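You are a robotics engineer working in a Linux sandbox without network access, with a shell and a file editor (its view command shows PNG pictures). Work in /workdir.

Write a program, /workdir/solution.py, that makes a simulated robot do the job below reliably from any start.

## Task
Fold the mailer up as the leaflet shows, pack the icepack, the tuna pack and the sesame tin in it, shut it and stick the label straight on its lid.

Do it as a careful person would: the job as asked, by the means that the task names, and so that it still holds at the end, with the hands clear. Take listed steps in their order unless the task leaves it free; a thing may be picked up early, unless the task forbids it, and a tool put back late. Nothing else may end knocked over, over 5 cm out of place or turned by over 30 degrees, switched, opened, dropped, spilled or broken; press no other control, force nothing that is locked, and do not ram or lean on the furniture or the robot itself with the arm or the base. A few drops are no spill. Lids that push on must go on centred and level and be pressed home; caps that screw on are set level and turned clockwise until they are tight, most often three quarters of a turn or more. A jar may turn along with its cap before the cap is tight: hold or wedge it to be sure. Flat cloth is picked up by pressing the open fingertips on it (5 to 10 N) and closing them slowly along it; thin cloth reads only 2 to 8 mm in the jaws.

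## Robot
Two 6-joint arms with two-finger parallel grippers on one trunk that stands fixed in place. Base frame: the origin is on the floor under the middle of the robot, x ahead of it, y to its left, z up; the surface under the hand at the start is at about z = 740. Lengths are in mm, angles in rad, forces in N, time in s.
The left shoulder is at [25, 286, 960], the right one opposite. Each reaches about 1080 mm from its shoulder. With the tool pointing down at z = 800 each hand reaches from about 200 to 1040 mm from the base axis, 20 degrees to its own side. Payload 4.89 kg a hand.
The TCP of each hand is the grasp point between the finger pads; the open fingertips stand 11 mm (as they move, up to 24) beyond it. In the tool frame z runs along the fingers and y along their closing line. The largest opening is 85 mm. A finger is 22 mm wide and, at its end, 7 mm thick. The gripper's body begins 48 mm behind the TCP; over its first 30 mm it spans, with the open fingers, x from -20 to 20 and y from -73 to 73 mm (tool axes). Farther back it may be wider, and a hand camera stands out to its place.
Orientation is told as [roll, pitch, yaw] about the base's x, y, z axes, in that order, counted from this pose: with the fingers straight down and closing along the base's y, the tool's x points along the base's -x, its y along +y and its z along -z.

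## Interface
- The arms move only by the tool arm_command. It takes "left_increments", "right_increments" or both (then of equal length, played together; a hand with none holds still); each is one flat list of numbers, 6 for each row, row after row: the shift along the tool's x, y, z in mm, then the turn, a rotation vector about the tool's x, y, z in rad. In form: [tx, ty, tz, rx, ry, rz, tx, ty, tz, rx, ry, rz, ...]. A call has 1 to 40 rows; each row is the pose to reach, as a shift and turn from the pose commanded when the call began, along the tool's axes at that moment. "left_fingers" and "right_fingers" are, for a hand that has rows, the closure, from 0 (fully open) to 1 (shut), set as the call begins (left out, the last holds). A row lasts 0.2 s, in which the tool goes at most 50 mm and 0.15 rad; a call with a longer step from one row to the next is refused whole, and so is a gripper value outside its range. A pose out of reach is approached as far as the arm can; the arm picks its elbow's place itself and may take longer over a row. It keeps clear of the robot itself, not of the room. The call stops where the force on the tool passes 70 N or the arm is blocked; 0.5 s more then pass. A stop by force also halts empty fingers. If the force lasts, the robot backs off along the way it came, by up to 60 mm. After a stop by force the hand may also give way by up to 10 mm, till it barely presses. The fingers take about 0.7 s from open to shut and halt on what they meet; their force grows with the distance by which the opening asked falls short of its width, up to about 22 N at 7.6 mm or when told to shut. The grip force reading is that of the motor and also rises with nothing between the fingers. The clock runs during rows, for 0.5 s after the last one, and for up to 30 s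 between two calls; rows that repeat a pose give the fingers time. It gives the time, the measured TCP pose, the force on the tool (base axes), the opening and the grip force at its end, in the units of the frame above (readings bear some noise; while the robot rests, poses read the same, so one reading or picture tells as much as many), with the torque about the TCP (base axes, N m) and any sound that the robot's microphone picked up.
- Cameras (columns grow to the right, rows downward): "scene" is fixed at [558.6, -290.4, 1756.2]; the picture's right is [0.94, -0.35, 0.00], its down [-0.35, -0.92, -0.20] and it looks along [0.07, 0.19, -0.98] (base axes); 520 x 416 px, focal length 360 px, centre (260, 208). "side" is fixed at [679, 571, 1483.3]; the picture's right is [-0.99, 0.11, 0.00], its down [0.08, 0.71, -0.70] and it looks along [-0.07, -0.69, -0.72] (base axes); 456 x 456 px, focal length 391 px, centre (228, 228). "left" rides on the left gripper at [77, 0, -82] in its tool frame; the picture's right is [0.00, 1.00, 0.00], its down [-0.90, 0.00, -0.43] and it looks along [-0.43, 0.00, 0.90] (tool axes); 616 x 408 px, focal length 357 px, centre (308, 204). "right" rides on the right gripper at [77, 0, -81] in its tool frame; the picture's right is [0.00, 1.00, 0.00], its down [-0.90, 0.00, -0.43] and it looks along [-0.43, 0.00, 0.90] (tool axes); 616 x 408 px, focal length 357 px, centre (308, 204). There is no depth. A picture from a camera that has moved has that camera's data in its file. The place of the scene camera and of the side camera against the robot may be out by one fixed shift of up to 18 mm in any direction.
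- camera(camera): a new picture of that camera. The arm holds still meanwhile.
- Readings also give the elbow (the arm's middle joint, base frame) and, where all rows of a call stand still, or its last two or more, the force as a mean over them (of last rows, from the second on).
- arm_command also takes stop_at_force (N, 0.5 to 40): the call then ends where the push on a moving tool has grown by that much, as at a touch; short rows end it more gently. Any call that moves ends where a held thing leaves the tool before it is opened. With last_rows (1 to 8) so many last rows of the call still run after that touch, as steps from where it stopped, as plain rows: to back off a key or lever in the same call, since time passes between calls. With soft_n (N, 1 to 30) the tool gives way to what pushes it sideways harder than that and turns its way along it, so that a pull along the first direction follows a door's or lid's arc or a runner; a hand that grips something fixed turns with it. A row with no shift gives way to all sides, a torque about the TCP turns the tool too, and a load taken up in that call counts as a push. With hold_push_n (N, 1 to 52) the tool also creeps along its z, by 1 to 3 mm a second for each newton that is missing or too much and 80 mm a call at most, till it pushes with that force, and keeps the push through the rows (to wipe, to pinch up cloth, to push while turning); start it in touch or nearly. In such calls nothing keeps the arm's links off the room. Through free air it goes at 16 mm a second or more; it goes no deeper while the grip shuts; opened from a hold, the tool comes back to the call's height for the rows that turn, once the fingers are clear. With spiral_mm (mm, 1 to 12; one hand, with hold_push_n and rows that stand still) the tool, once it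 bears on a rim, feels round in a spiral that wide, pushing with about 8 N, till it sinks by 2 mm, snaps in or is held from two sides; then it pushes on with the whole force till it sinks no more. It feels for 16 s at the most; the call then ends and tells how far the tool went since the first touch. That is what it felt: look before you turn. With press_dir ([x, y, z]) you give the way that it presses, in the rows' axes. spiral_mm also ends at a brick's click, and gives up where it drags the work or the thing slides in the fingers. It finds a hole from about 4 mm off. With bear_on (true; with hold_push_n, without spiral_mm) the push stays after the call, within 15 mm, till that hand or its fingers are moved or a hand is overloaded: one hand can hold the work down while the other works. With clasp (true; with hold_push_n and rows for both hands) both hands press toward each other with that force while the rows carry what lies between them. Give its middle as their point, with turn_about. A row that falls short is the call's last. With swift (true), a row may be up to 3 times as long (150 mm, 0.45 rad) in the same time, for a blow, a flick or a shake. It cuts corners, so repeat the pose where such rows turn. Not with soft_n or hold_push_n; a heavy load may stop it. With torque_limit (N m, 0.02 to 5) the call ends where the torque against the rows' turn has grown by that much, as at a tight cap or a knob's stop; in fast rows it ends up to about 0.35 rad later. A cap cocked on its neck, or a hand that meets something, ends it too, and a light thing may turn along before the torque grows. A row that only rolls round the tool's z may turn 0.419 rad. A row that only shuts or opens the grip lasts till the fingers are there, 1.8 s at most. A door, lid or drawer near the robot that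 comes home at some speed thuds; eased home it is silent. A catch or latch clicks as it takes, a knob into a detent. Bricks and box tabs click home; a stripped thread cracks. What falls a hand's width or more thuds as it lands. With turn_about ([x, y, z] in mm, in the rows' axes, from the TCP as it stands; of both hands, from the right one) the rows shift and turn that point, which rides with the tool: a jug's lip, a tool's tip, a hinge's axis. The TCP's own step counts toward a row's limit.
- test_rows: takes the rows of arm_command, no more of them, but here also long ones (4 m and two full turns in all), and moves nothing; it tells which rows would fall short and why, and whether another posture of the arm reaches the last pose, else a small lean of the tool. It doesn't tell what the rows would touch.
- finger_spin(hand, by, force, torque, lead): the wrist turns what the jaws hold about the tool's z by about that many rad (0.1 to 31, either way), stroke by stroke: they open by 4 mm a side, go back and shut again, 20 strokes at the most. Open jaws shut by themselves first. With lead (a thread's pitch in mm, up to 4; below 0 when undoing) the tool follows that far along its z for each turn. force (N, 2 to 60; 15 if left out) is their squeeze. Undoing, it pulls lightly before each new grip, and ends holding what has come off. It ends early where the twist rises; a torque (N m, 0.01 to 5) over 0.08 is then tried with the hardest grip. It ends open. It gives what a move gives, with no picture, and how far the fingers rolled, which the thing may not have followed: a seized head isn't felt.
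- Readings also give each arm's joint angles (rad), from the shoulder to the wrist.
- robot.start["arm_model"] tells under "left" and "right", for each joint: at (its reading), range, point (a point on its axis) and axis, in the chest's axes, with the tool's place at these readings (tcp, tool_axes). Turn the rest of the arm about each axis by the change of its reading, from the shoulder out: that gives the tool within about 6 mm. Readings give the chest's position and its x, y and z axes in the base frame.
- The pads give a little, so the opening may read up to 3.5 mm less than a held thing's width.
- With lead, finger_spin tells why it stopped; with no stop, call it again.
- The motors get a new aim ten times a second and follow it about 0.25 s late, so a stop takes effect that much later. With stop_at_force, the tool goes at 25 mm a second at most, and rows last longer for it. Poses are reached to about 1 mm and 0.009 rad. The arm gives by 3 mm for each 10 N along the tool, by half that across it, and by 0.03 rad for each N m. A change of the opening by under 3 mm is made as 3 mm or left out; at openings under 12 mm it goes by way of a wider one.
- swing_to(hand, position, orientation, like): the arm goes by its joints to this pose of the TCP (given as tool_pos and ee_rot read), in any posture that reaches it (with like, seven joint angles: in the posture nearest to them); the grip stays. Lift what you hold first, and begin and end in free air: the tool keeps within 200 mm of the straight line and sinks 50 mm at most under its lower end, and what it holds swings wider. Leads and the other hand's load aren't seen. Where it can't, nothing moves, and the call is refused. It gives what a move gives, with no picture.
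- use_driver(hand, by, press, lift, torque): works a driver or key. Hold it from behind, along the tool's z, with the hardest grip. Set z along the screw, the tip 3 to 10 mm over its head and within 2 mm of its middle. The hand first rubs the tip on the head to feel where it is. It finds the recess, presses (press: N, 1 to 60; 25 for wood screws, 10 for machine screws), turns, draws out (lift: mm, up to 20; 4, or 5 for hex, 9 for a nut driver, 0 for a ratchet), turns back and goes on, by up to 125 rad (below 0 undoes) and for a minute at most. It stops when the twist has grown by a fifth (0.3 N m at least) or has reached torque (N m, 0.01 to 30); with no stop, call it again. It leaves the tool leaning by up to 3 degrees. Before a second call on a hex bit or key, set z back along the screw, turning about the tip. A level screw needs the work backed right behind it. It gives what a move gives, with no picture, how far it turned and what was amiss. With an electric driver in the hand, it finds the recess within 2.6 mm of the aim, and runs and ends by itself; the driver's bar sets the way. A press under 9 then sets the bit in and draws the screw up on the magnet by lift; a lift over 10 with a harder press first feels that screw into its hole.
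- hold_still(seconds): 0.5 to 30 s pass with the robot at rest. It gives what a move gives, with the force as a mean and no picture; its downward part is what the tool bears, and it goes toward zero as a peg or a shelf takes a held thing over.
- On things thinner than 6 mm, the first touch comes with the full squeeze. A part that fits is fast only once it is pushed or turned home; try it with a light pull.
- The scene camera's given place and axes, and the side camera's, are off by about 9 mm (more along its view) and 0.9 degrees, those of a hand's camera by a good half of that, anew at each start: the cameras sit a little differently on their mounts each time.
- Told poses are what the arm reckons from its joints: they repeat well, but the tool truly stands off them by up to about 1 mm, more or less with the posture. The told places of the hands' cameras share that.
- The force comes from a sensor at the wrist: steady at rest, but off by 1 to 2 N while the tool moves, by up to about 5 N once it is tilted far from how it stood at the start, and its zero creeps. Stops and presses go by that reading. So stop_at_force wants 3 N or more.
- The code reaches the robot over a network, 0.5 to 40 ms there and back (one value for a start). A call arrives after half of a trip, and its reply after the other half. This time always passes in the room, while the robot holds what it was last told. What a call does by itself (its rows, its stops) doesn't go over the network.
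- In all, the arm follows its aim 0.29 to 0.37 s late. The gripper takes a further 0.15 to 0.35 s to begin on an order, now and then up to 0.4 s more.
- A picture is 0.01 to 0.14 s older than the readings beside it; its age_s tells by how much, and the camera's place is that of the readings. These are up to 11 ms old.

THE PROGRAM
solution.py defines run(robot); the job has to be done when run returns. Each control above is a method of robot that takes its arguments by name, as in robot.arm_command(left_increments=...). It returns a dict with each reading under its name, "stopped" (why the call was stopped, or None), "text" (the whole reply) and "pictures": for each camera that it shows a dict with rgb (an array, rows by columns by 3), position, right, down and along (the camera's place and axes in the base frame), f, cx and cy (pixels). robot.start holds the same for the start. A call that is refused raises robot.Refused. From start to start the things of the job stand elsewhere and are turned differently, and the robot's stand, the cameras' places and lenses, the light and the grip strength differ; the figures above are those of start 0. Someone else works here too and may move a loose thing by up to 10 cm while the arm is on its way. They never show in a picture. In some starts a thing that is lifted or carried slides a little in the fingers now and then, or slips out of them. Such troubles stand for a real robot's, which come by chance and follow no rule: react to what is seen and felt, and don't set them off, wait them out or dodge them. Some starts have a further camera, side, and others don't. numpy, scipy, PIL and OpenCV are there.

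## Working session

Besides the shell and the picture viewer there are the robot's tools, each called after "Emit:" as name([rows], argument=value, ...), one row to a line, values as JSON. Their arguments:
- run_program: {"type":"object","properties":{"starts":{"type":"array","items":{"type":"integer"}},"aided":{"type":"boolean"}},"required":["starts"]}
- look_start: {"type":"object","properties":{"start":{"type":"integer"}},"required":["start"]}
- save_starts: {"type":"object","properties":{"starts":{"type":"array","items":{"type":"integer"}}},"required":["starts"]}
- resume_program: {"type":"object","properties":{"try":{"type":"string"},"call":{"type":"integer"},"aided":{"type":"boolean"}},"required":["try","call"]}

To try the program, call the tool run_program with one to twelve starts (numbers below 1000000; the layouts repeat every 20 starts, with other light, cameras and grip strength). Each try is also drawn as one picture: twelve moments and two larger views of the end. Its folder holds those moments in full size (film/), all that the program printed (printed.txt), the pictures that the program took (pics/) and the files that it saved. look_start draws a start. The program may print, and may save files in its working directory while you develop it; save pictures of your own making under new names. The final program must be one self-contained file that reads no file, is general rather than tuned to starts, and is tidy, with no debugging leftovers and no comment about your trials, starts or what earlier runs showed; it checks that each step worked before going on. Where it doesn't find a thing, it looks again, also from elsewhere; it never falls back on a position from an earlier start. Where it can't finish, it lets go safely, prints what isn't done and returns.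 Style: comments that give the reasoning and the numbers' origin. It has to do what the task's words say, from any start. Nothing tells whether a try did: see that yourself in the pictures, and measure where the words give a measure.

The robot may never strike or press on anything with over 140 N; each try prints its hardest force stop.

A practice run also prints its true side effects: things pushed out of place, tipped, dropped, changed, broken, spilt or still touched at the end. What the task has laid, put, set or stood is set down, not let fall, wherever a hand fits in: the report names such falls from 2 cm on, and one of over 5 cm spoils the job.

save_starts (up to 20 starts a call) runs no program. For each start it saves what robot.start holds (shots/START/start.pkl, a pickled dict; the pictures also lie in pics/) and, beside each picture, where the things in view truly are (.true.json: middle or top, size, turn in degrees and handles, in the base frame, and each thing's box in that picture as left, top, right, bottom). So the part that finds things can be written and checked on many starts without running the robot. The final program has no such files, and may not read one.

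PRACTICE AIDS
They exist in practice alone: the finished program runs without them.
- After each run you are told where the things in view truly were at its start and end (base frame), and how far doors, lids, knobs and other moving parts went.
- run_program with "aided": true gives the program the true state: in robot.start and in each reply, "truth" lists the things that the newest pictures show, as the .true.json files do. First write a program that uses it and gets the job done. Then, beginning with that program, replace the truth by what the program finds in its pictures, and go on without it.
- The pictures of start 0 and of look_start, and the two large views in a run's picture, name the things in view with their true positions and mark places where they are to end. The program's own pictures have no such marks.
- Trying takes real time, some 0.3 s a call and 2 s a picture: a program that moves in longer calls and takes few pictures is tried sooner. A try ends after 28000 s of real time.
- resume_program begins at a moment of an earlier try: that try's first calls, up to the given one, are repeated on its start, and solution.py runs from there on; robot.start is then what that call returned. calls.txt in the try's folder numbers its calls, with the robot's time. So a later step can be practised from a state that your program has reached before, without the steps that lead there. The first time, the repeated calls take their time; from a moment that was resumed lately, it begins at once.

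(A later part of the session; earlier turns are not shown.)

```bash
cd /workdir; for d in runs/042*; do echo "#### $d"; grep -E '^\[(lift|done|ear|nudged|pinch|slip|seat|end|lid|tuck|wing|in|free)\]|!!|~~|Error' $d/log.txt | sed -E 's/\|W \[[^]]*\] //; s/t=[0-9]+ //' | cut -c1-125; done
```

```text
#### runs/042_start18
[lift] F[0.6 -0.7 -0.7] g45.2 |M[0. 0. 2.] -94 t0 BW=4
[free] F[-0.2 -0.7 -0.7] g0.0 |M[0. 0. 2.] -94 t0 BW=4
[done] F[-1.4 1.1 -0.1] g0.0 |M[0. 0. 2.] -94 t0 BW=3
[done] F[-1.4 1.1 -0.1] g0.0 |M[0. 0. 2.] -94 t0 BW=3
!! short by 15.0 []
[lift] F[-10. -2.9 2.6] g48.9 |M[2. 0. 1.] -94 t0 FW=40 BW=4
[free] F[0.4 -0.8 0. ] g46.8 |M[2. 0. 1.] -94 t0 FW=15 BW=4 LID=-2
!! short by 15.0 []
[done] F[1.9 -2.7 -1.2] g0.0 |M[1. 0. 2.] -93 t0 FW=85 BW=4 Lfe=-11 Rfe=-11
[ear] F[-2.7 1.1 0.3] g0.0 |M[-0. -0. 2.] -94 t0 Lfe=-11 Rfe=-11
[ear] F[-1.3 0.2 -1. ] g0.0 |M[-0. -0. 2.] -94 t0 Lfe=-11 Rfe=84
!! short by 15.0 []
[ear] F[-2.8 -2.1 0.8] g0.0 |M[-0. 0. 2.] -93 t0 Lfe=-11 Rfe=84
[ear] F[-2.5 -2. 0.6] g0.0 |M[-0. 0. 2.] -93 t0 Lfe=84 Rfe=84
[nudged] F[-0.7 -0.5 0.6] g0.0 |M[-0. 0. 2.] -93 t0 FW=79 BW=5 Lfe=84 Rfe=84
!! short by 9.0 []
!! stopped stopped in row 3 (right hand): the held thing left the tool; the commanded pose is now the measured one
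[pinch] F[0.7 0.2 4.8] g9.1 |M[-0. 1. 5.] -93 t2 FW=87 BW=5 Lfe=84 Rfe=90 Rout=90 Rtop=71 Rin=109
   ~~ heard: click
[slip] F[-2.1 -3.4 33.3] g9.1 |M[1. 2. 5.] -93 t2 FW=89 BW=5 Lfe=84 Rfe=90 Rout=90 Rtop=86 Rin=94 heard:click
[seat] F[-4.2 -2. 11.7] g0.0 |M[-0. 2. 5.] -93 t2 FW=89 BW=5 Lfe=84 Rfe=90 Rbe=2 Rout=90 Rtop=87 Rin=92
[end] F[-1.7 1.3 -1.3] g0.0 |M[-0. -0. 5.] -93 t4 Lfe=84 Rfe=89 Rout=90 Rtop=88 Rin=91
[pinch] F[-0.1 0.4 7. ] g9.6 |M[2. 1. 6.] -93 t2 FW=88 Lfe=90 Lbe=2 Lout=90 Ltop=70 Lin=110 Rfe=89 Rout=90 Rtop=88 Rin=91
   ~~ heard: click
[slip] F[-1.8 -3.3 30.8] g9.6 |M[3. 2. 5.] -93 t3 FW=89 Lfe=90 Lbe=2 Lout=90 Ltop=85 Lin=96 Rfe=89 Rout=90 Rtop=88 Rin=91 hea
[seat] F[-3. -0.7 9.5] g0.0 |M[2. 2. 6.] -93 t3 FW=89 Lfe=90 Lbe=2 Lout=90 Ltop=88 Lin=91 Rfe=89 Rout=90 Rtop=88 Rin=91
[end] F[0.6 -0.3 -1. ] g0.0 |M[0. 0. 7.] -93 t3 FW=89 Lfe=89 Lout=90 Ltop=88 Lin=91 Rfe=89 Rout=90 Rtop=88 Rin=91
[lid] F[-0. -0.9 -1.4] g0.0 |M[0. 0. 7.] -93 t3 
!! stopped stopped in row 17 (left hand): the arm was blocked (forearm on something outside); the commanded pose is now the m
!! stopped stopped in row 3 (left hand): the arm was blocked (forearm on something outside); the commanded pose is now the me
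[tuck] F[-1.3 -2.4 -0.2] g29.9 |M[0. -0. 6.] -93 t3 
[wing] F[-2.9 -2.1 1.7] g54.9 |M[0. -0. 6.] -93 t3 
[wing] F[-1.4 0.6 -0.6] g54.9 |M[0. 1. 2.] -93 t0 
[in] F[0.2 -1.5 -1.4] g85.3 |M[0. 1. 2.] -93 t0 
[free] F[-0.3 -0.6 -1.4] g85.3 |M[1. 1. 2.] -93 t0 
[end] F[-0.5 -0.6 -1.7] g85.3 |M[-0. -0. 1.] -94 t0 
[pinch] F[1.9 -3. -1.6] g0.5 |M[-170. 401. 1.] -94 t0 
#### runs/042_start23
[lift] F[-0.1 1. -0.5] g45.1 |M[-0. -0. 2.] -93 t0 BW=3
[free] F[-0.3 0.9 -0.4] g0.0 |M[-0. -0. 2.] -93 t0 BW=3
[done] F[1.2 1.3 0.4] g0.0 |M[-0. -0. 2.] -93 t0 BW=2
[done] F[1.2 1.3 0.4] g0.0 |M[-0. -0. 2.] -93 t0 BW=2
!! short by 14.0 []
[lift] F[-11. -2.9 4.7] g48.7 |M[2. -1. 1.] -93 t0 FW=40 BW=2
[free] F[0.5 -0.3 -0.3] g46.8 |M[2. -1. 1.] -93 t0 FW=15 BW=2 LID=-2
!! short by 15.0 []
[done] F[0.9 -4. -0.8] g0.0 |M[2. 0. 2.] -93 t0 FW=85 BW=3 Lfe=-11 Rfe=-11
[ear] F[0.9 0.1 0.5] g0.0 |M[0. 0. 2.] -93 t0 Lfe=-11 Rfe=-11
[ear] F[1.5 -0.3 0.8] g0.0 |M[0. 0. 2.] -93 t0 Lfe=-11 Rfe=84
!! short by 15.0 []
[ear] F[-0.5 -1.5 0.1] g0.0 |M[0. 1. 2.] -92 t0 Lfe=-11 Rfe=84
[ear] F[-0.5 -0.5 -0.4] g0.0 |M[0. 1. 2.] -92 t0 Lfe=86 Rfe=84
[nudged] F[0.3 0.3 0.5] g0.0 |M[0. 0. 2.] -92 t0 FW=80 BW=3 Lfe=86 Rfe=84
!! short by 8.0 []
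[pinch] F[-0.8 2.1 5.7] g9.2 |M[1. -0. 3.] -92 t1 FW=89 BW=4 Lfe=86 Rfe=90 Rout=90 Rtop=72 Rin=108
   ~~ heard: click
[slip] F[-2.4 -0.8 35.8] g9.2 |M[1. 1. 3.] -92 t1 FW=89 BW=4 Lfe=86 Rfe=90 Rout=90 Rtop=83 Rin=97 heard:click
[seat] F[-5.1 -0.7 15.2] g0.0 |M[1. 2. 4.] -92 t1 FW=90 BW=4 Lfe=86 Rfe=90 Rout=90 Rtop=94 Rin=86
[end] F[1.1 -0.3 0.9] g0.0 |M[0. -0. 4.] -92 t3 Lfe=86 Rfe=89 Rout=90 Rtop=94 Rin=86
[pinch] F[-0.7 2.5 7.3] g9.2 |M[0. 1. 3.] -92 t1 FW=89 Lfe=90 Lout=90 Ltop=71 Lin=110 Rfe=89 Rout=90 Rtop=94 Rin=86
   ~~ heard: click
[slip] F[-2.7 -0.5 31.3] g9.2 |M[0. 1. 4.] -92 t1 FW=89 Lfe=90 Lout=90 Ltop=84 Lin=97 Rfe=89 Rout=90 Rtop=94 Rin=86 heard:cli
[seat] F[-3.6 0.4 12. ] g0.0 |M[-1. 1. 4.] -92 t2 FW=90 Lfe=89 Lout=90 Ltop=90 Lin=89 Rfe=90 Rout=90 Rtop=94 Rin=86
[end] F[0.2 -0.2 0.3] g0.0 |M[-0. -0. 5.] -92 t1 FW=90 Lfe=89 Lout=90 Ltop=91 Lin=89 Rfe=90 Rout=90 Rtop=94 Rin=86
[lid] F[-0.1 0.7 -0.1] g0.0 |M[-0. -0. 5.] -92 t1 
!! stopped stopped in row 17 (left hand): the arm was blocked (forearm on something outside); the commanded pose is now the m
!! stopped stopped in row 3 (left hand): the arm was blocked (forearm on something outside); the commanded pose is now the me
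[tuck] F[-0.1 -0.7 0.3] g30.0 |M[-0. -0. 4.] -92 t1 
[wing] F[-1.4 -1.3 0.6] g54.9 |M[-0. -0. 3.] -92 t1 
[wing] F[1.6 -1. 1.3] g54.9 |M[-1. -0. 2.] -93 t0 
[in] F[0.1 0.7 0.7] g84.8 |M[-1. -0. 2.] -93 t0 
[free] F[-0.1 0.7 0.1] g84.8 |M[-1. -0. 1.] -93 t0 
[end] F[-0.2 0.7 -0.1] g84.8 |M[-0. -0. 1.] -93 t0 
[pinch] F[-0.3 -4.7 0.1] g0.3 |M[49. 435. 1.] -93 t0 
#### runs/042_start38
[lift] F[3.8 -3.3 1.5] g46.4 |M[0. 0. 2.] -94 t0 BW=42 LID=12 Rwing=6
[free] F[0. 0. -0.2] g0.0 |M[0. 0. 2.] -94 t0 BW=10
[done] F[-0.6 1.2 0.7] g0.0 |M[0. 0. 2.] -94 t0 BW=84 Lbe=-14 Ltop=3
[done] F[-0.6 1.2 0.7] g0.0 |M[0. 0. 2.] -94 t0 BW=84 Lbe=-14 Ltop=3
!! short by 15.0 []
[lift] F[-10.6 -0.6 4.5] g50.5 |M[1. -1. 1.] -94 t0 FW=40 BW=84 Lbe=-14
[free] F[0. -0.2 -0.2] g47.6 |M[1. -1. 1.] -94 t0 FW=15 BW=84 Lbe=-14
!! short by 15.0 []
[done] F[-0.6 1.9 1.3] g0.0 |M[1. 1. 2.] -94 t0 FW=85 BW=84 Lfe=-11 Lbe=-14 Rfe=-11
[ear] F[-0.9 2.3 1.4] g0.0 |M[0. 0. 2.] -94 t0 Lbe=-14 Rfe=-11 Rbe=83
[ear] F[-1. 2.8 1.2] g0.0 |M[0. 0. 2.] -94 t0 Lbe=-14 Rfe=84 Rbe=83
!! short by 15.0 []
[ear] F[-3.5 -3.3 -0.8] g0.0 |M[0. 0. 1.] -94 t0 Lbe=83 Rfe=84 Rbe=83
[ear] F[-3.2 -2.6 -1.5] g0.0 |M[0. 0. 1.] -94 t0 Lfe=84 Lbe=83 Rfe=84 Rbe=83
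[nudged] F[-0.8 -0.6 0.3] g0.0 |M[0. -0. 1.] -94 t0 FW=80 BW=86 Rfe=84 Rbe=83
!! short by 9.0 []
[pinch] F[-0.4 2.7 5.3] g9.3 |M[0. 1. 1.] -94 t0 FW=90 BW=82 Lfe=84 Lbe=83 Rfe=90 Rbe=90 Rout=90 Rtop=70 Rin=110
   ~~ heard: click
[slip] F[-3.7 -1.3 33.4] g9.6 |M[0. 1. 2.] -94 t0 FW=90 BW=88 Lfe=84 Lbe=83 Rfe=90 Rbe=90 Rout=90 Rtop=80 Rin=100 heard:click
[seat] F[-2.5 -0. 13. ] g0.0 |M[0. 1. 2.] -94 t0 FW=90 Lfe=84 Lbe=83 Rfe=90 Rbe=90 Rout=90 Rtop=84 Rin=95
[end] F[-1.2 1.8 1.2] g0.0 |M[0. -0. 1.] -94 t0 Lbe=83 Rfe=90 Rout=90 Rtop=84 Rin=95
!! stopped stopped in row 4 (left hand): the held thing left the tool; the commanded pose is now the measured one
[pinch] F[-1.2 4.3 4.6] g12.8 |M[-1. -1. 2.] -93 t0 FW=90 Lbe=90 Lout=90 Ltop=70 Lin=107 Rfe=90 Rbe=89 Rout=90 Rtop=84 Rin=95
   ~~ heard: click
[slip] F[-2.7 -2.8 30.8] g9.6 |M[0. 0. 2.] -94 t0 FW=90 Lbe=90 Lout=90 Ltop=84 Lin=97 Rfe=90 Rbe=90 Rout=90 Rtop=84 Rin=95 he
[seat] F[-2.9 -0.9 12.3] g0.0 |M[0. 1. 2.] -94 t0 FW=90 Lbe=90 Lout=90 Ltop=90 Lin=90 Rfe=90 Rout=90 Rtop=84 Rin=95
[end] F[-0.2 -0.2 -0.5] g0.0 |M[0. -0. 2.] -94 t0 FW=90 Lbe=89 Lout=90 Ltop=90 Lin=90 Rfe=90 Rout=90 Rtop=84 Rin=95
[lid] F[-1.5 -1.4 -1. ] g0.0 |M[0. -0. 2.] -94 t0 LID=-35
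[tuck] F[-3.9 -3.4 -1.5] g29.9 |M[0. 1. 2.] -94 t0 TUCK=62
[wing] F[-4.9 -3.8 -0.3] g55.7 |M[0. 1. 2.] -94 t0 Lwing=93
!! stopped stopped in row 5 (right hand): the held thing left the tool; the commanded pose is now the measured one
[wing] F[0.1 2.9 2.4] g54.8 |M[0. -1. 1.] -94 t0 Lwing=93 Rwing=92
[in] F[2.4 -0.1 1.8] g85.3 |M[1. -1. 1.] -94 t0 LID=60 TUCK=108 Lwing=93 Rwing=92
[free] F[0.3 0.4 0. ] g85.3 |M[1. -1. 1.] -94 t0 LID=92 TUCK=88 Lwing=93
[end] F[0.2 0.6 -0.2] g85.3 |M[0. 0. 1.] -94 t0 LID=92 TUCK=88 Lwing=93 Rwing=92
[pinch] F[-0.7 2.1 2.7] g0.3 |M[-172. 401. 1.] -94 t0 LID=92 TUCK=88 Lwing=93
#### runs/042_start43
[lift] F[2.7 -2.3 1.3] g46.0 |M[-1. -0. 2.] -93 t0 BW=42 LID=13 Rwing=6
[free] F[-0.6 0.7 0.2] g0.0 |M[-1. -0. 2.] -93 t0 BW=10
[done] F[-0.4 0.2 0. ] g0.0 |M[-1. -0. 2.] -93 t0 BW=85 Lbe=-15 Ltop=3
[done] F[-0.4 0.2 0. ] g0.0 |M[-1. -0. 2.] -93 t0 BW=85 Lbe=-15 Ltop=3
!! short by 14.0 []
[lift] F[-10.8 0.2 4. ] g48.3 |M[2. -1. 1.] -93 t0 FW=40 BW=85 Lbe=-15
[free] F[-0.8 0.9 -0.2] g47.2 |M[2. -1. 1.] -93 t0 FW=15 BW=85 Lbe=-15
!! short by 15.0 []
[done] F[-0.7 0.3 -1.1] g0.0 |M[2. -1. 2.] -93 t0 FW=85 BW=84 Lfe=-11 Lbe=-15 Ltop=2 Rfe=-11
[ear] F[-1.4 0.1 -1.1] g0.0 |M[0. 0. 2.] -93 t0 Lfe=-11 Lbe=-15 Ltop=2 Rbe=84
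[ear] F[-0.4 -0.5 -0.8] g0.0 |M[0. 0. 2.] -93 t0 Lfe=-11 Lbe=-15 Ltop=2 Rfe=85 Rbe=83
!! short by 13.0 []
[ear] F[1.6 1. 2.5] g0.0 |M[-0. -0. 1.] -93 t0 Lbe=83 Rfe=85 Rbe=83
[ear] F[1.7 0.8 2.5] g0.0 |M[-0. -0. 1.] -93 t0 Lfe=87 Lbe=83 Rfe=85 Rbe=83
[nudged] F[0.4 0.8 1.2] g0.0 |M[-0. -0. 1.] -93 t0 FW=78 BW=86 Rfe=85 Rbe=83
!! short by 9.0 []
[pinch] F[-0.9 1.6 5.4] g9.2 |M[-0. 0. 2.] -93 t0 FW=90 Lfe=87 Lbe=83 Rfe=90 Rbe=90 Rout=90 Rtop=71 Rin=109
   ~~ heard: click
[slip] F[-5.1 -2.6 40.4] g9.2 |M[-0. 1. 2.] -93 t0 FW=90 BW=88 Lfe=87 Lbe=83 Rfe=90 Rbe=90 Rout=90 Rtop=92 Rin=88 heard:click
[seat] F[-3.1 -0.2 13. ] g0.0 |M[-0. 1. 2.] -93 t0 FW=90 LID=2 Lfe=87 Lbe=83 Rfe=90 Rbe=90 Rout=90 Rtop=92 Rin=87
[end] F[-0.6 -0.4 -0.5] g0.0 |M[-0. -0. 1.] -93 t0 Lfe=87 Lbe=83 Rfe=90 Rout=90 Rtop=92 Rin=87
!! stopped stopped in row 4 (left hand): the held thing left the tool; the commanded pose is now the measured one
[pinch] F[-1.6 2.1 6.4] g9.2 |M[-1. 0. 2.] -93 t0 FW=90 Lfe=90 Lbe=90 Lout=90 Ltop=71 Lin=109 Rfe=90 Rbe=89 Rout=90 Rtop=92 R
   ~~ heard: click
[slip] F[-4.9 -3.8 43. ] g9.2 |M[-1. 1. 2.] -93 t0 FW=90 Lfe=90 Lbe=90 Lout=90 Ltop=94 Lin=86 Rfe=90 Rbe=89 Rout=90 Rtop=92 R
[seat] F[-2.8 -0.2 12.8] g0.0 |M[-1. 1. 2.] -93 t0 FW=90 Lfe=90 Lbe=90 Lout=90 Ltop=94 Lin=86 Rfe=90 Rout=90 Rtop=92 Rin=87
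[end] F[-0.5 0.3 -0.4] g0.0 |M[-0. 0. 2.] -93 t0 FW=90 Lbe=89 Lout=90 Ltop=94 Lin=86 Rfe=90 Rout=90 Rtop=92 Rin=87
[lid] F[0.3 0.5 0.6] g0.0 |M[-0. -1. 2.] -93 t0 LID=-34
[tuck] F[1.6 1.1 2. ] g30.0 |M[0. 0. 2.] -93 t0 TUCK=62
[wing] F[2.2 2. 3.6] g54.8 |M[0. 0. 2.] -93 t0 Lwing=92
[wing] F[-0.9 0.3 -1.2] g54.8 |M[0. -1. 2.] -93 t0 Lwing=92 Rwing=93
[in] F[0.7 -0.5 0.3] g84.8 |M[1. 0. 2.] -93 t0 LID=63 TUCK=107 Lwing=92 Rwing=93
[free] F[-0.1 0.3 -0.3] g84.8 |M[1. 0. 2.] -93 t0 LID=92 TUCK=88 Lwing=92
[end] F[-0.2 0.4 -0.6] g84.8 |M[0. 0. 1.] -93 t0 LID=92 TUCK=88 Lwing=92 Rwing=93
[pinch] F[-0. -1.3 -0.7] g0.4 |M[51. 436. 1.] -93 t0 LID=92 TUCK=88 Lwing=92
```

```bash
cd /workdir && ls dev && cat dev/mk && wc -l dev/lib*.py dev/s*.py && cat dev/lib0.py dev/lib1.py dev/lib2.py dev/lib3.py
```

```text
__pycache__
e1.py
e10.py
e11.py
e12.py
e13.py
e14.py
e15.py
e2.py
e3.py
e4.py
e5.py
e6.py
e7.py
e8.py
e9.py
fake.py
g.py
kin.py
lib0.py
lib1.py
lib2.py
lib3.py
map_swept.py
mk
mont.py
off.py
ortho.py
s1.py
s2.py
s3.py
s4.py
s5.py
s6.py
s7.py
t5.py
t6.py
t7.py
#!/bin/bash
cd /workdir; cat dev/lib0.py dev/lib1.py dev/lib2.py dev/lib3.py dev/s*.py dev/$1.py > solution.py; python3 -m py_compile solution.py
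   58 dev/lib0.py
   60 dev/lib1.py
   45 dev/lib2.py
  107 dev/lib3.py
   20 dev/s1.py
   37 dev/s2.py
   43 dev/s3.py
   27 dev/s4.py
   67 dev/s5.py
   23 dev/s6.py
   32 dev/s7.py
  519 total
import numpy as np, cv2, pickle, time
from scipy.spatial.transform import Rotation as Rot, Slerp
R0 = np.diag([-1.0, 1.0, -1.0])
def rpy2R(e): return Rot.from_euler('xyz', e).as_matrix() @ R0
def R2rpy(R): return Rot.from_matrix(R @ R0).as_euler('xyz')
def rz(a): return Rot.from_euler('z', a).as_matrix()
def ry(a): return Rot.from_euler('y', a).as_matrix()
def rx(a): return Rot.from_euler('x', a).as_matrix()
rad = np.radians
def V(*a): return np.array(a, float)

class Bot:
    def __init__(s, robot):
        s.r = robot; s.last = robot.start
        s.cmd = {h: s.meas(h) for h in ('left', 'right')}
    def meas(s, h):
        return np.array(s.last[h + '_tool_pos'], float), rpy2R(s.last[h + '_ee_rot'])
    def move(s, goals, step=40, astep=0.13, fingers=None, hold=0, **kw):
        # goals: {hand: [(p,R),...]}
        n = None; paths = {}
        K = len(next(iter(goals.values())))
        cur = {h: s.cmd[h] for h in goals}
        for h in goals: paths[h] = []
        for k in range(K):
            n = 1
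            for h in goals:
                p, R = goals[h][k]; p0, Ra = cur[h]
                n = max(n, int(np.ceil(np.linalg.norm(p - p0) / step)), int(np.ceil(Rot.from_matrix(Ra.T @ R).magnitude() / astep)))
            for h in goals:
                p, R = goals[h][k]; p0, Ra = cur[h]
                rv = Rot.from_matrix(Ra.T @ R).as_rotvec()
                for i in range(1, n + 1):
                    paths[h].append((p0 + (p - p0) * i / n, Ra @ Rot.from_rotvec(rv * i / n).as_matrix()))
                cur[h] = (np.array(p, float), R)
        for h in goals: paths[h] += [paths[h][-1]] * hold
        N = len(next(iter(paths.values())))
        for a in range(0, N, 40):
            args = dict(kw)
            for h in goals:
                p0, Ra = s.cmd[h]; rows = []
                for p, R in paths[h][a:a + 40]:
                    rows += list(Ra.T @ (p - p0)) + list(Rot.from_matrix(Ra.T @ R).as_rotvec())
                args[h + '_increments'] = [float(v) for v in rows]
                if fingers and h in fingers: args[h + '_fingers'] = float(fingers[h])
            s.last = s.r.arm_command(**args)
            for ln in s.last['text'].split('\n'):
                if any(w in ln.lower() for w in ('sound','click','heard','thud')): print('   ~~',ln[:120])
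            if s.last['stopped']:
                for h in goals: s.cmd[h] = s.meas(h)
                if 'held thing left' in s.last['stopped'] and not kw.get('stop_at_force'):
                    k = a + int(s.last['stopped'].split('row ')[1].split()[0]); print('(let go, going on)')
                    if k < N: return s.move({h: paths[h][k:] for h in goals}, step=step, astep=astep, **kw)
                break
            for h in goals: s.cmd[h] = paths[h][a:a + 40][-1]
        return s.last
    def pic(s, cam):
        r = s.r.camera(camera=cam)
        return r
SHORT={'mailer front wall':'FW','mailer back wall':'BW','mailer lid':'LID','mailer tuck flap':'TUCK'}
for s_,c_ in (('left','L'),('right','R')):
    for n_,k_ in (('front ear','fe'),('back ear','be'),('outer wall','out'),('wall top','top'),('inner wall','in'),('lid wing','wing')):
        SHORT[f'mailer {s_} {n_}']=c_+k_
def unit(v):
    v=np.array(v,float); return v/np.linalg.norm(v)
def frame(z,y=None,x=None):
    z=unit(z)
    if y is not None:
        y=np.array(y,float); y=unit(y-z*(y@z)); x=np.cross(y,z)
    else:
        x=np.array(x,float); x=unit(x-z*(x@z)); y=np.cross(z,x)
    return np.stack([x,y,z],1)
class X(Bot):
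    def __init__(s,robot):
        super().__init__(robot); s.out=[]; s.T={}
        s.setM()
    def truth(s,r=None):
        r=r or s.last
        return {t['name']:t for t in r.get('truth',[])}
    def setM(s,c=None,yaw=None):
        if c is None:
            t=s.truth()['mailer']; c=t['centre']; yaw=rad(t['yaw']+90)
        s.c=V(c[0],c[1],740); s.M=rz(yaw)
    def P(s,tip,R,off=(0,0,24)):
        Rw=s.M@R
        return (s.c+s.M@np.array(tip,float)-Rw@np.array(off,float),Rw)
    def tip(s,h,off=(0,0,24),cmd=False):
        p,R=s.cmd[h] if cmd else s.meas(h)
        return s.M.T@(p+R@np.array(off,float)-s.c)
    def log(s,tag,hs=('left','right')):
        r=s.last; T=s.truth()
        o=f"[{tag}] t={r['clock']}"
        if r['stopped']: o+=f" STOP({r['stopped'][:70]})"
        for h in hs:
            F=s.M.T@np.array(r.get(h+'_mean force',r[h+'_contact_force']))
            o+=f" | {h[0]} tip{np.round(s.tip(h),1)} e{np.round(s.tip(h)-s.tip(h,cmd=True),1)} F{np.round(F,1)} g{r[h+'_finger_gap']}"
        if 'mailer' in T: o+=f" | M{T['mailer']['centre']} {T['mailer']['yaw']} t{T['mailer']['tilt']}"
        o+=' '+' '.join(f"{k}={T[n]['now']:.0f}" for n,k in SHORT.items() if n in T and abs(T[n]['now'])>0.5)
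        for k in r:
            if 'sound' in k or 'hear' in k: o+=f" {k}:{r[k]}"
        print(o)
    def snap(s,*cams):
        for c in cams:
            r=s.pic(c); r['state']={k:v for k,v in s.last.items() if k!='pictures'}; s.out.append(r)
            if 'truth' in r: s.last['truth']=r['truth']
    def save(s): pickle.dump(s.out,open('out.pkl','wb'))
np.set_printoptions(suppress=True,linewidth=200)
def _dir(s,h,d): return [float(v) for v in s.cmd[h][1].T@s.M@unit(d)]
X.dir=_dir
def _bear(s,h,n,d=(0,0,-1),rows=8):
    s.move({h:[s.cmd[h]]},hold=rows,hold_push_n=n,bear_on=True,press_dir=s.dir(h,d)); 
X.bear=_bear
def tipz(gap):
    # fingertip distance beyond the TCP as a function of the opening
    y=gap/2+12.5
    return 24-(57.1*np.cos(np.arcsin(0/57.1))-np.sqrt(57.1**2-(gap/2-5.0)**2))*0.93+0.2
def ang(b,k):
    n=[n for n,v in SHORT.items() if v==k][0]; T=b.truth()
    return T[n]['now'] if n in T else np.nan
SIDE={'left':1,'right':-1}; OTHER={'left':'right','right':'left'}
UP=V(0,0,1)
def lean(x=0,y=0,cam=(-1,0,0)):
    """Tool leaning by x, y degrees toward the mailer's +x, +y; camera side toward cam."""
    return frame(-V(np.tan(rad(x)),np.tan(rad(y)),1),x=cam)
CLOSED=np.array([(sx*x,sy*y,z) for sx in(1,-1) for sy in (1,-1) for x,y,z in ((9,6.5,24),(11,6.5,22),(7.5,13,17.5))])
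def support(R,d):
    """Point of the shut fingertips (tool axes) that is foremost along d; centred where several tie."""
    h=CLOSED@(R.T@d); w=np.exp((h-h.max())/0.7); p=w@CLOSED/w.sum()
    return p+(R.T@d)*(h.max()-p@(R.T@d))
class Y(X):
    def Q(s,p,R,d): return s.P(p,R,support(R,np.array(d,float)))
    def mv(s,h,poses,f=None,**kw):
        return s.move({h:poses},fingers=None if f is None else {h:f},**kw)
    def sync(s,h): s.cmd[h]=s.meas(h)
    def F(s,h): return s.M.T@np.array(s.last.get(h+'_mean force',s.last[h+'_contact_force']))
    def rel(s,h,d,**kw):
        p,R=s.cmd[h]; return s.mv(h,[(p+s.M@np.array(d,float),R)],**kw)
    def hold(s,h,x,y,R,n=35,via=None):
        s.mv(h,(via or [])+[s.Q((x,y,18),R,-UP),s.Q((x,y,10),R,-UP),s.Q((x,y,4),R,-UP)],f=1,step=30)
        s.bear(h,n,rows=8); s.sync(h)
    def unhold(s,h,dz=15):
        s.sync(h); s.rel(h,(0,0,dz+12),step=10); s.sync(h)
    def retruth(s,cam='scene'):
        s.snap(cam); T=s.truth()
        t=T['mailer']; ys=[]
        s.setM(t['centre'],rad(t['yaw']+90))
    def edge_lift(s,h,hinge,e,r,n_in,R,top,push,gap=45):
        """hinge: point of the crease abreast of the contact; e: flat direction; n_in: into the edge."""
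        sg=np.sign(R[:,1]@-n_in); off=(0,sg*gap/2,tipz(gap))
        edge=hinge+e*r; edge[2]=0
        s.mv(h,[s.P(edge-n_in*8+UP*50,R,off),s.P(edge-n_in*8+UP*7,R,off)],f=1-gap/85.,step=30,hold=1)
        s.mv(h,[s.P(edge-n_in*8-UP*4,R,off)],step=1.5,stop_at_force=3)
        t=s.tip(h,off); z0=t[2]
        s.mv(h,[s.P(t+n_in*16+UP*0.2,R,off)],step=1.5,stop_at_force=3)
        print('edge lift: table',z0.round(1),'edge',((s.tip(h,off)-edge)@n_in).round(1),bool(s.last['stopped']))
        ax=np.cross(e,UP)
        def turn(a): return Rot.from_rotvec(ax*rad(a)).as_matrix()
        s.mv(h,[s.cmd[h]],hold=5,hold_push_n=push,press_dir=s.dir(h,n_in))
        A=np.linspace(0,top,4); A=list(A)+[top*0.6]
        for a0,a1 in zip(A,A[1:]):
            s.sync(h); t=s.tip(h,off)
            s.mv(h,[s.P(t+(turn(a)-turn(a0))@e*r,R,off) for a in np.linspace(a0,a1,5)[1:]],step=10,hold_push_n=push,press_dir=s.dir(h,turn((a0+a1)/2)@n_in))
            s.log('lift',[h])
        s.sync(h); s.rel(h,turn(A[-1])@-n_in*14,step=7); s.sync(h)
W,H='W','H'
class Z(Bot):
    """Everything in the mailer's frame, mirrored so that the worker W is on the -y side and the holder H on +y."""
    def __init__(s,robot):
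        super().__init__(robot); s.out=[]; s.TT={}; s.note(); s.mirror(1)
    def note(s,r=None):
        for t in (r or s.last).get('truth',[]): s.TT[t['name']]=t
    def mirror(s,m):
        s.m=m; s.S=np.diag([1.,m,1.]); s.h={W:'right',H:'left'} if m>0 else {W:'left',H:'right'}
    def setM(s,c,yaw): s.c=V(c[0],c[1],740); s.M=rz(yaw)
    def retruth(s,cam='scene'):
        if type(s.r).__name__=='Fake': return
        if cam: s.snap(cam)
        T={t['name']:t for t in s.last['truth']}; t=T['mailer']; yaw=rad(t['yaw']+90)
        pv=[(T[n]['pivot'],p) for n,p in (('mailer left inner wall',165),('mailer right inner wall',-165),('mailer left outer wall',88.5),('mailer right outer wall',-88.5)) if n in T and 'pivot' in T[n] and (abs(p)<100 or abs(T.get(n.replace('inner','outer'),{'now':9})['now'])<2)]
        s.setM(t['centre'],yaw)
        if len(pv)>=2 and max(p for _,p in pv)-min(p for _,p in pv)>170:
            A=np.array([q[:2] for q,_ in pv]); y=np.array([p for _,p in pv]); k=np.polyfit(y,A,1)
            s.setM((k[1]+V(*t['centre'][:2]))/2,np.arctan2(-k[0][0],k[0][1]))
        print('pose',s.c[:2].round(1),np.degrees(np.arctan2(s.M[1,0],s.M[0,0])).round(1))
    def world(s,pose): return s.c+s.M@s.S@pose[0], s.M@s.S@pose[1]@s.S
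    def local(s,pose): return s.S@s.M.T@(pose[0]-s.c), s.S@s.M.T@pose[1]@s.S
    def at(s,h): return s.local(s.meas(s.h[h]))
    def aim(s,h): return s.local(s.cmd[s.h[h]])
    def tip(s,h,off=(0,0,24)): p,R=s.at(h); return p+R@np.array(off,float)
    def F(s,h): h=s.h[h]; return s.S@s.M.T@np.array(s.last.get(h+'_mean force',s.last[h+'_contact_force']))
    def gap(s,h): return s.last[s.h[h]+'_finger_gap']
    def sync(s,h): s.cmd[s.h[h]]=s.meas(s.h[h])
    def go(s,paths,gaps=None,press=None,**kw):
        if press is not None: kw['press_dir']=[float(v) for v in s.cmd[s.h[next(iter(paths))]][1].T@s.M@s.S@unit(press)]
        n=max(len(p) for p in paths.values())
        s.move({s.h[h]:[s.world(q) for q in p+[p[-1]]*(n-len(p))] for h,p in paths.items()},fingers={s.h[h]:min(1,max(0,1-g/85.)) for h,g in (gaps or {}).items() if g is not None},**kw)
        s.note()
        if 'hold_push_n' in kw:
            for h in paths: s.sync(h)
        elif s.last['stopped'] and 'stop_at_force' not in kw: print('!! stopped',s.last['stopped'])
        else:
            for h in paths:
                e=np.linalg.norm(s.at(h)[0]-s.aim(h)[0])
                if e>4+0.45*np.linalg.norm(s.F(h)): print('!! short by',e.round(),[l for l in s.last['text'].split('\n') if 'reach' in l or 'short' in l]); s.sync(h)
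        return bool(s.last['stopped'])
    def mv(s,h,path,gap=None,**kw): return s.go({h:path},{h:gap},**kw)
    def rel(s,h,d,**kw): p,R=s.aim(h); return s.mv(h,[(p+np.array(d,float),R)],**kw)
    def hold(s,x,y,R,n=40,via=(),h=H,z=3):
        s.mv(h,list(via)+[Q((x,y,z+15),R,-UP),Q((x,y,z+7),R,-UP),Q((x,y,z+1),R,-UP)],gap=0,step=30)
        s.mv(h,[s.aim(h)],hold=8,hold_push_n=n,bear_on=True,press=-UP)
    def unhold(s,dz=15,h=H):
        s.sync(h); s.rel(h,(0,0,dz),step=5); s.sync(h)
    def ang(s,k):
        if k[0] in 'WH': k={W:'RL',H:'LR'}[k[0]][s.m<0]+k[1:]
        n=[n for n,v in SHORT.items() if v==k][0]
        return s.TT[n]['now'] if n in s.TT else np.nan
    def log(s,tag,hs=(W,),off=(0,0,24)):
        r=s.last; T={t['name']:t for t in r.get('truth',[])}
        o=f"[{tag}] t={r['clock']:.0f}"
        if r['stopped']: o+=f" STOP({r['stopped'][:30]})"
        for h in hs: o+=f" |{h} {np.round(s.tip(h,off),1)} F{np.round(s.F(h),1)} g{s.gap(h)}"
        if 'mailer' in T:
            t=T['mailer']; o+=f" |M{np.round((s.S@s.M.T@(V(*t['centre'])-s.c)),0)} {t['yaw']:.0f} t{t['tilt']}"
        o+=' '+' '.join(f"{k}={T[n]['now']:.0f}" for n,k in SHORT.items() if n in T and abs(T[n]['now'])>1.5 and (k in('LID','TUCK','Lwing','Rwing') or not getattr(s,'brief',0)))
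        for k in r:
            if 'sound' in k or 'hear' in k: o+=f" {k}:{r[k]}"
        print(o.replace('  ',' ').replace('  ',' ').replace('[ ','['))
    def snap(s,*cams):
        for c in cams:
            r=s.pic(s.h.get(c,c)); r['state']={k:v for k,v in s.last.items() if k!='pictures'}; s.out.append(r)
            if 'truth' in r: s.last['truth']=r['truth']; s.note()
    def save(s): pickle.dump(s.out,open('out.pkl','wb'))
    def meet_edge(s,edge,n_in,R,push,gap,via=()):
        off=(0,np.sign(R[:,1]@-n_in)*gap/2,tipz(gap)); edge=V(edge[0],edge[1],0)
        s.mv(W,list(via)+[P(edge-n_in*7+UP*40,R,off),P(edge-n_in*7+UP*6,R,off)],gap=gap,step=30,hold=1)
        s.mv(W,[P(edge-n_in*7-UP*1,R,off)],step=1.5,stop_at_force=3)
        t=s.tip(W,off); z0=t[2]
        if z0<0.4:
            s.rel(W,UP*(0.8-z0),hold=1); print('raised to',s.tip(W,off)[2].round(1))
        s.rel(W,n_in*7.5,step=2)
        if type(s.r).__name__=='Fake': return off
        for k in range(4):
            s.mv(W,[s.aim(W)],hold=5,hold_push_n=push,press=n_in)
            if -s.F(W)@n_in>push*0.75: break
        print('edge: table',z0.round(1),'edge',((s.tip(W,off)-edge)@n_in).round(1),s.F(W).round(1))
        return off
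    def edge_lift(s,hinge,e,r,n_in,R,top,push,gap=45,via=()):
        off=s.meet_edge(hinge+e*r,n_in,R,push,gap,via)
        ax=np.cross(e,UP)
        def turn(a): return Rot.from_rotvec(ax*rad(a)).as_matrix()
        A=np.linspace(0,top,4)
        for a0,a1 in zip(A,A[1:]):
            t=s.tip(W,off)
            s.mv(W,[P(t+(turn(a)-turn(a0))@e*r,R,off) for a in np.linspace(a0,a1,5)[1:]],step=10,hold_push_n=push,press=turn((a0+a1)/2)@n_in)
        s.log('lift',off=off)
        s.rel(W,along(e,top)*16,step=8,hold=1); s.sync(W)
        return off
    def side_lift(s,hinge,e,r,n_in,R,top,push,gap=47,via=()):
        off=s.meet_edge(hinge+e*r,n_in,R,push,gap,via)
        p,R=s.aim(W); T=[Rot.from_rotvec(np.cross(e,UP)*rad(a)).as_matrix() for a in np.linspace(0,top,13)[1:]]
        s.mv(W,[(hinge+t@(p-hinge),t@R) for t in T],hold_push_n=push,press=n_in); s.log('lift',off=off)
        s.rel(W,-n_in*12,step=6,hold=1); s.sync(W)
def P(tip,R,off=(0,0,24)): return (np.array(tip,float)-R@np.array(off,float),R)
def Q(p,R,d): return P(p,R,support(R,np.array(d,float)))
def along(e,a): return e*np.cos(rad(a))+UP*np.sin(rad(a))
def inward(e,a): return -e*np.sin(rad(a))+UP*np.cos(rad(a))
def arc(hinge,e,a,r,out=0): return hinge+along(e,a)*r-inward(e,a)*out
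EX=V(1,0,0); EY=V(0,1,0)

def fake(b,**a):
    if type(b.r).__name__=='Fake': b.r.put(**{({W:'RL',H:'LR'}[k[0]][b.m<0]+k[1:] if k[0] in 'WH' else k):v for k,v in a.items()})
```

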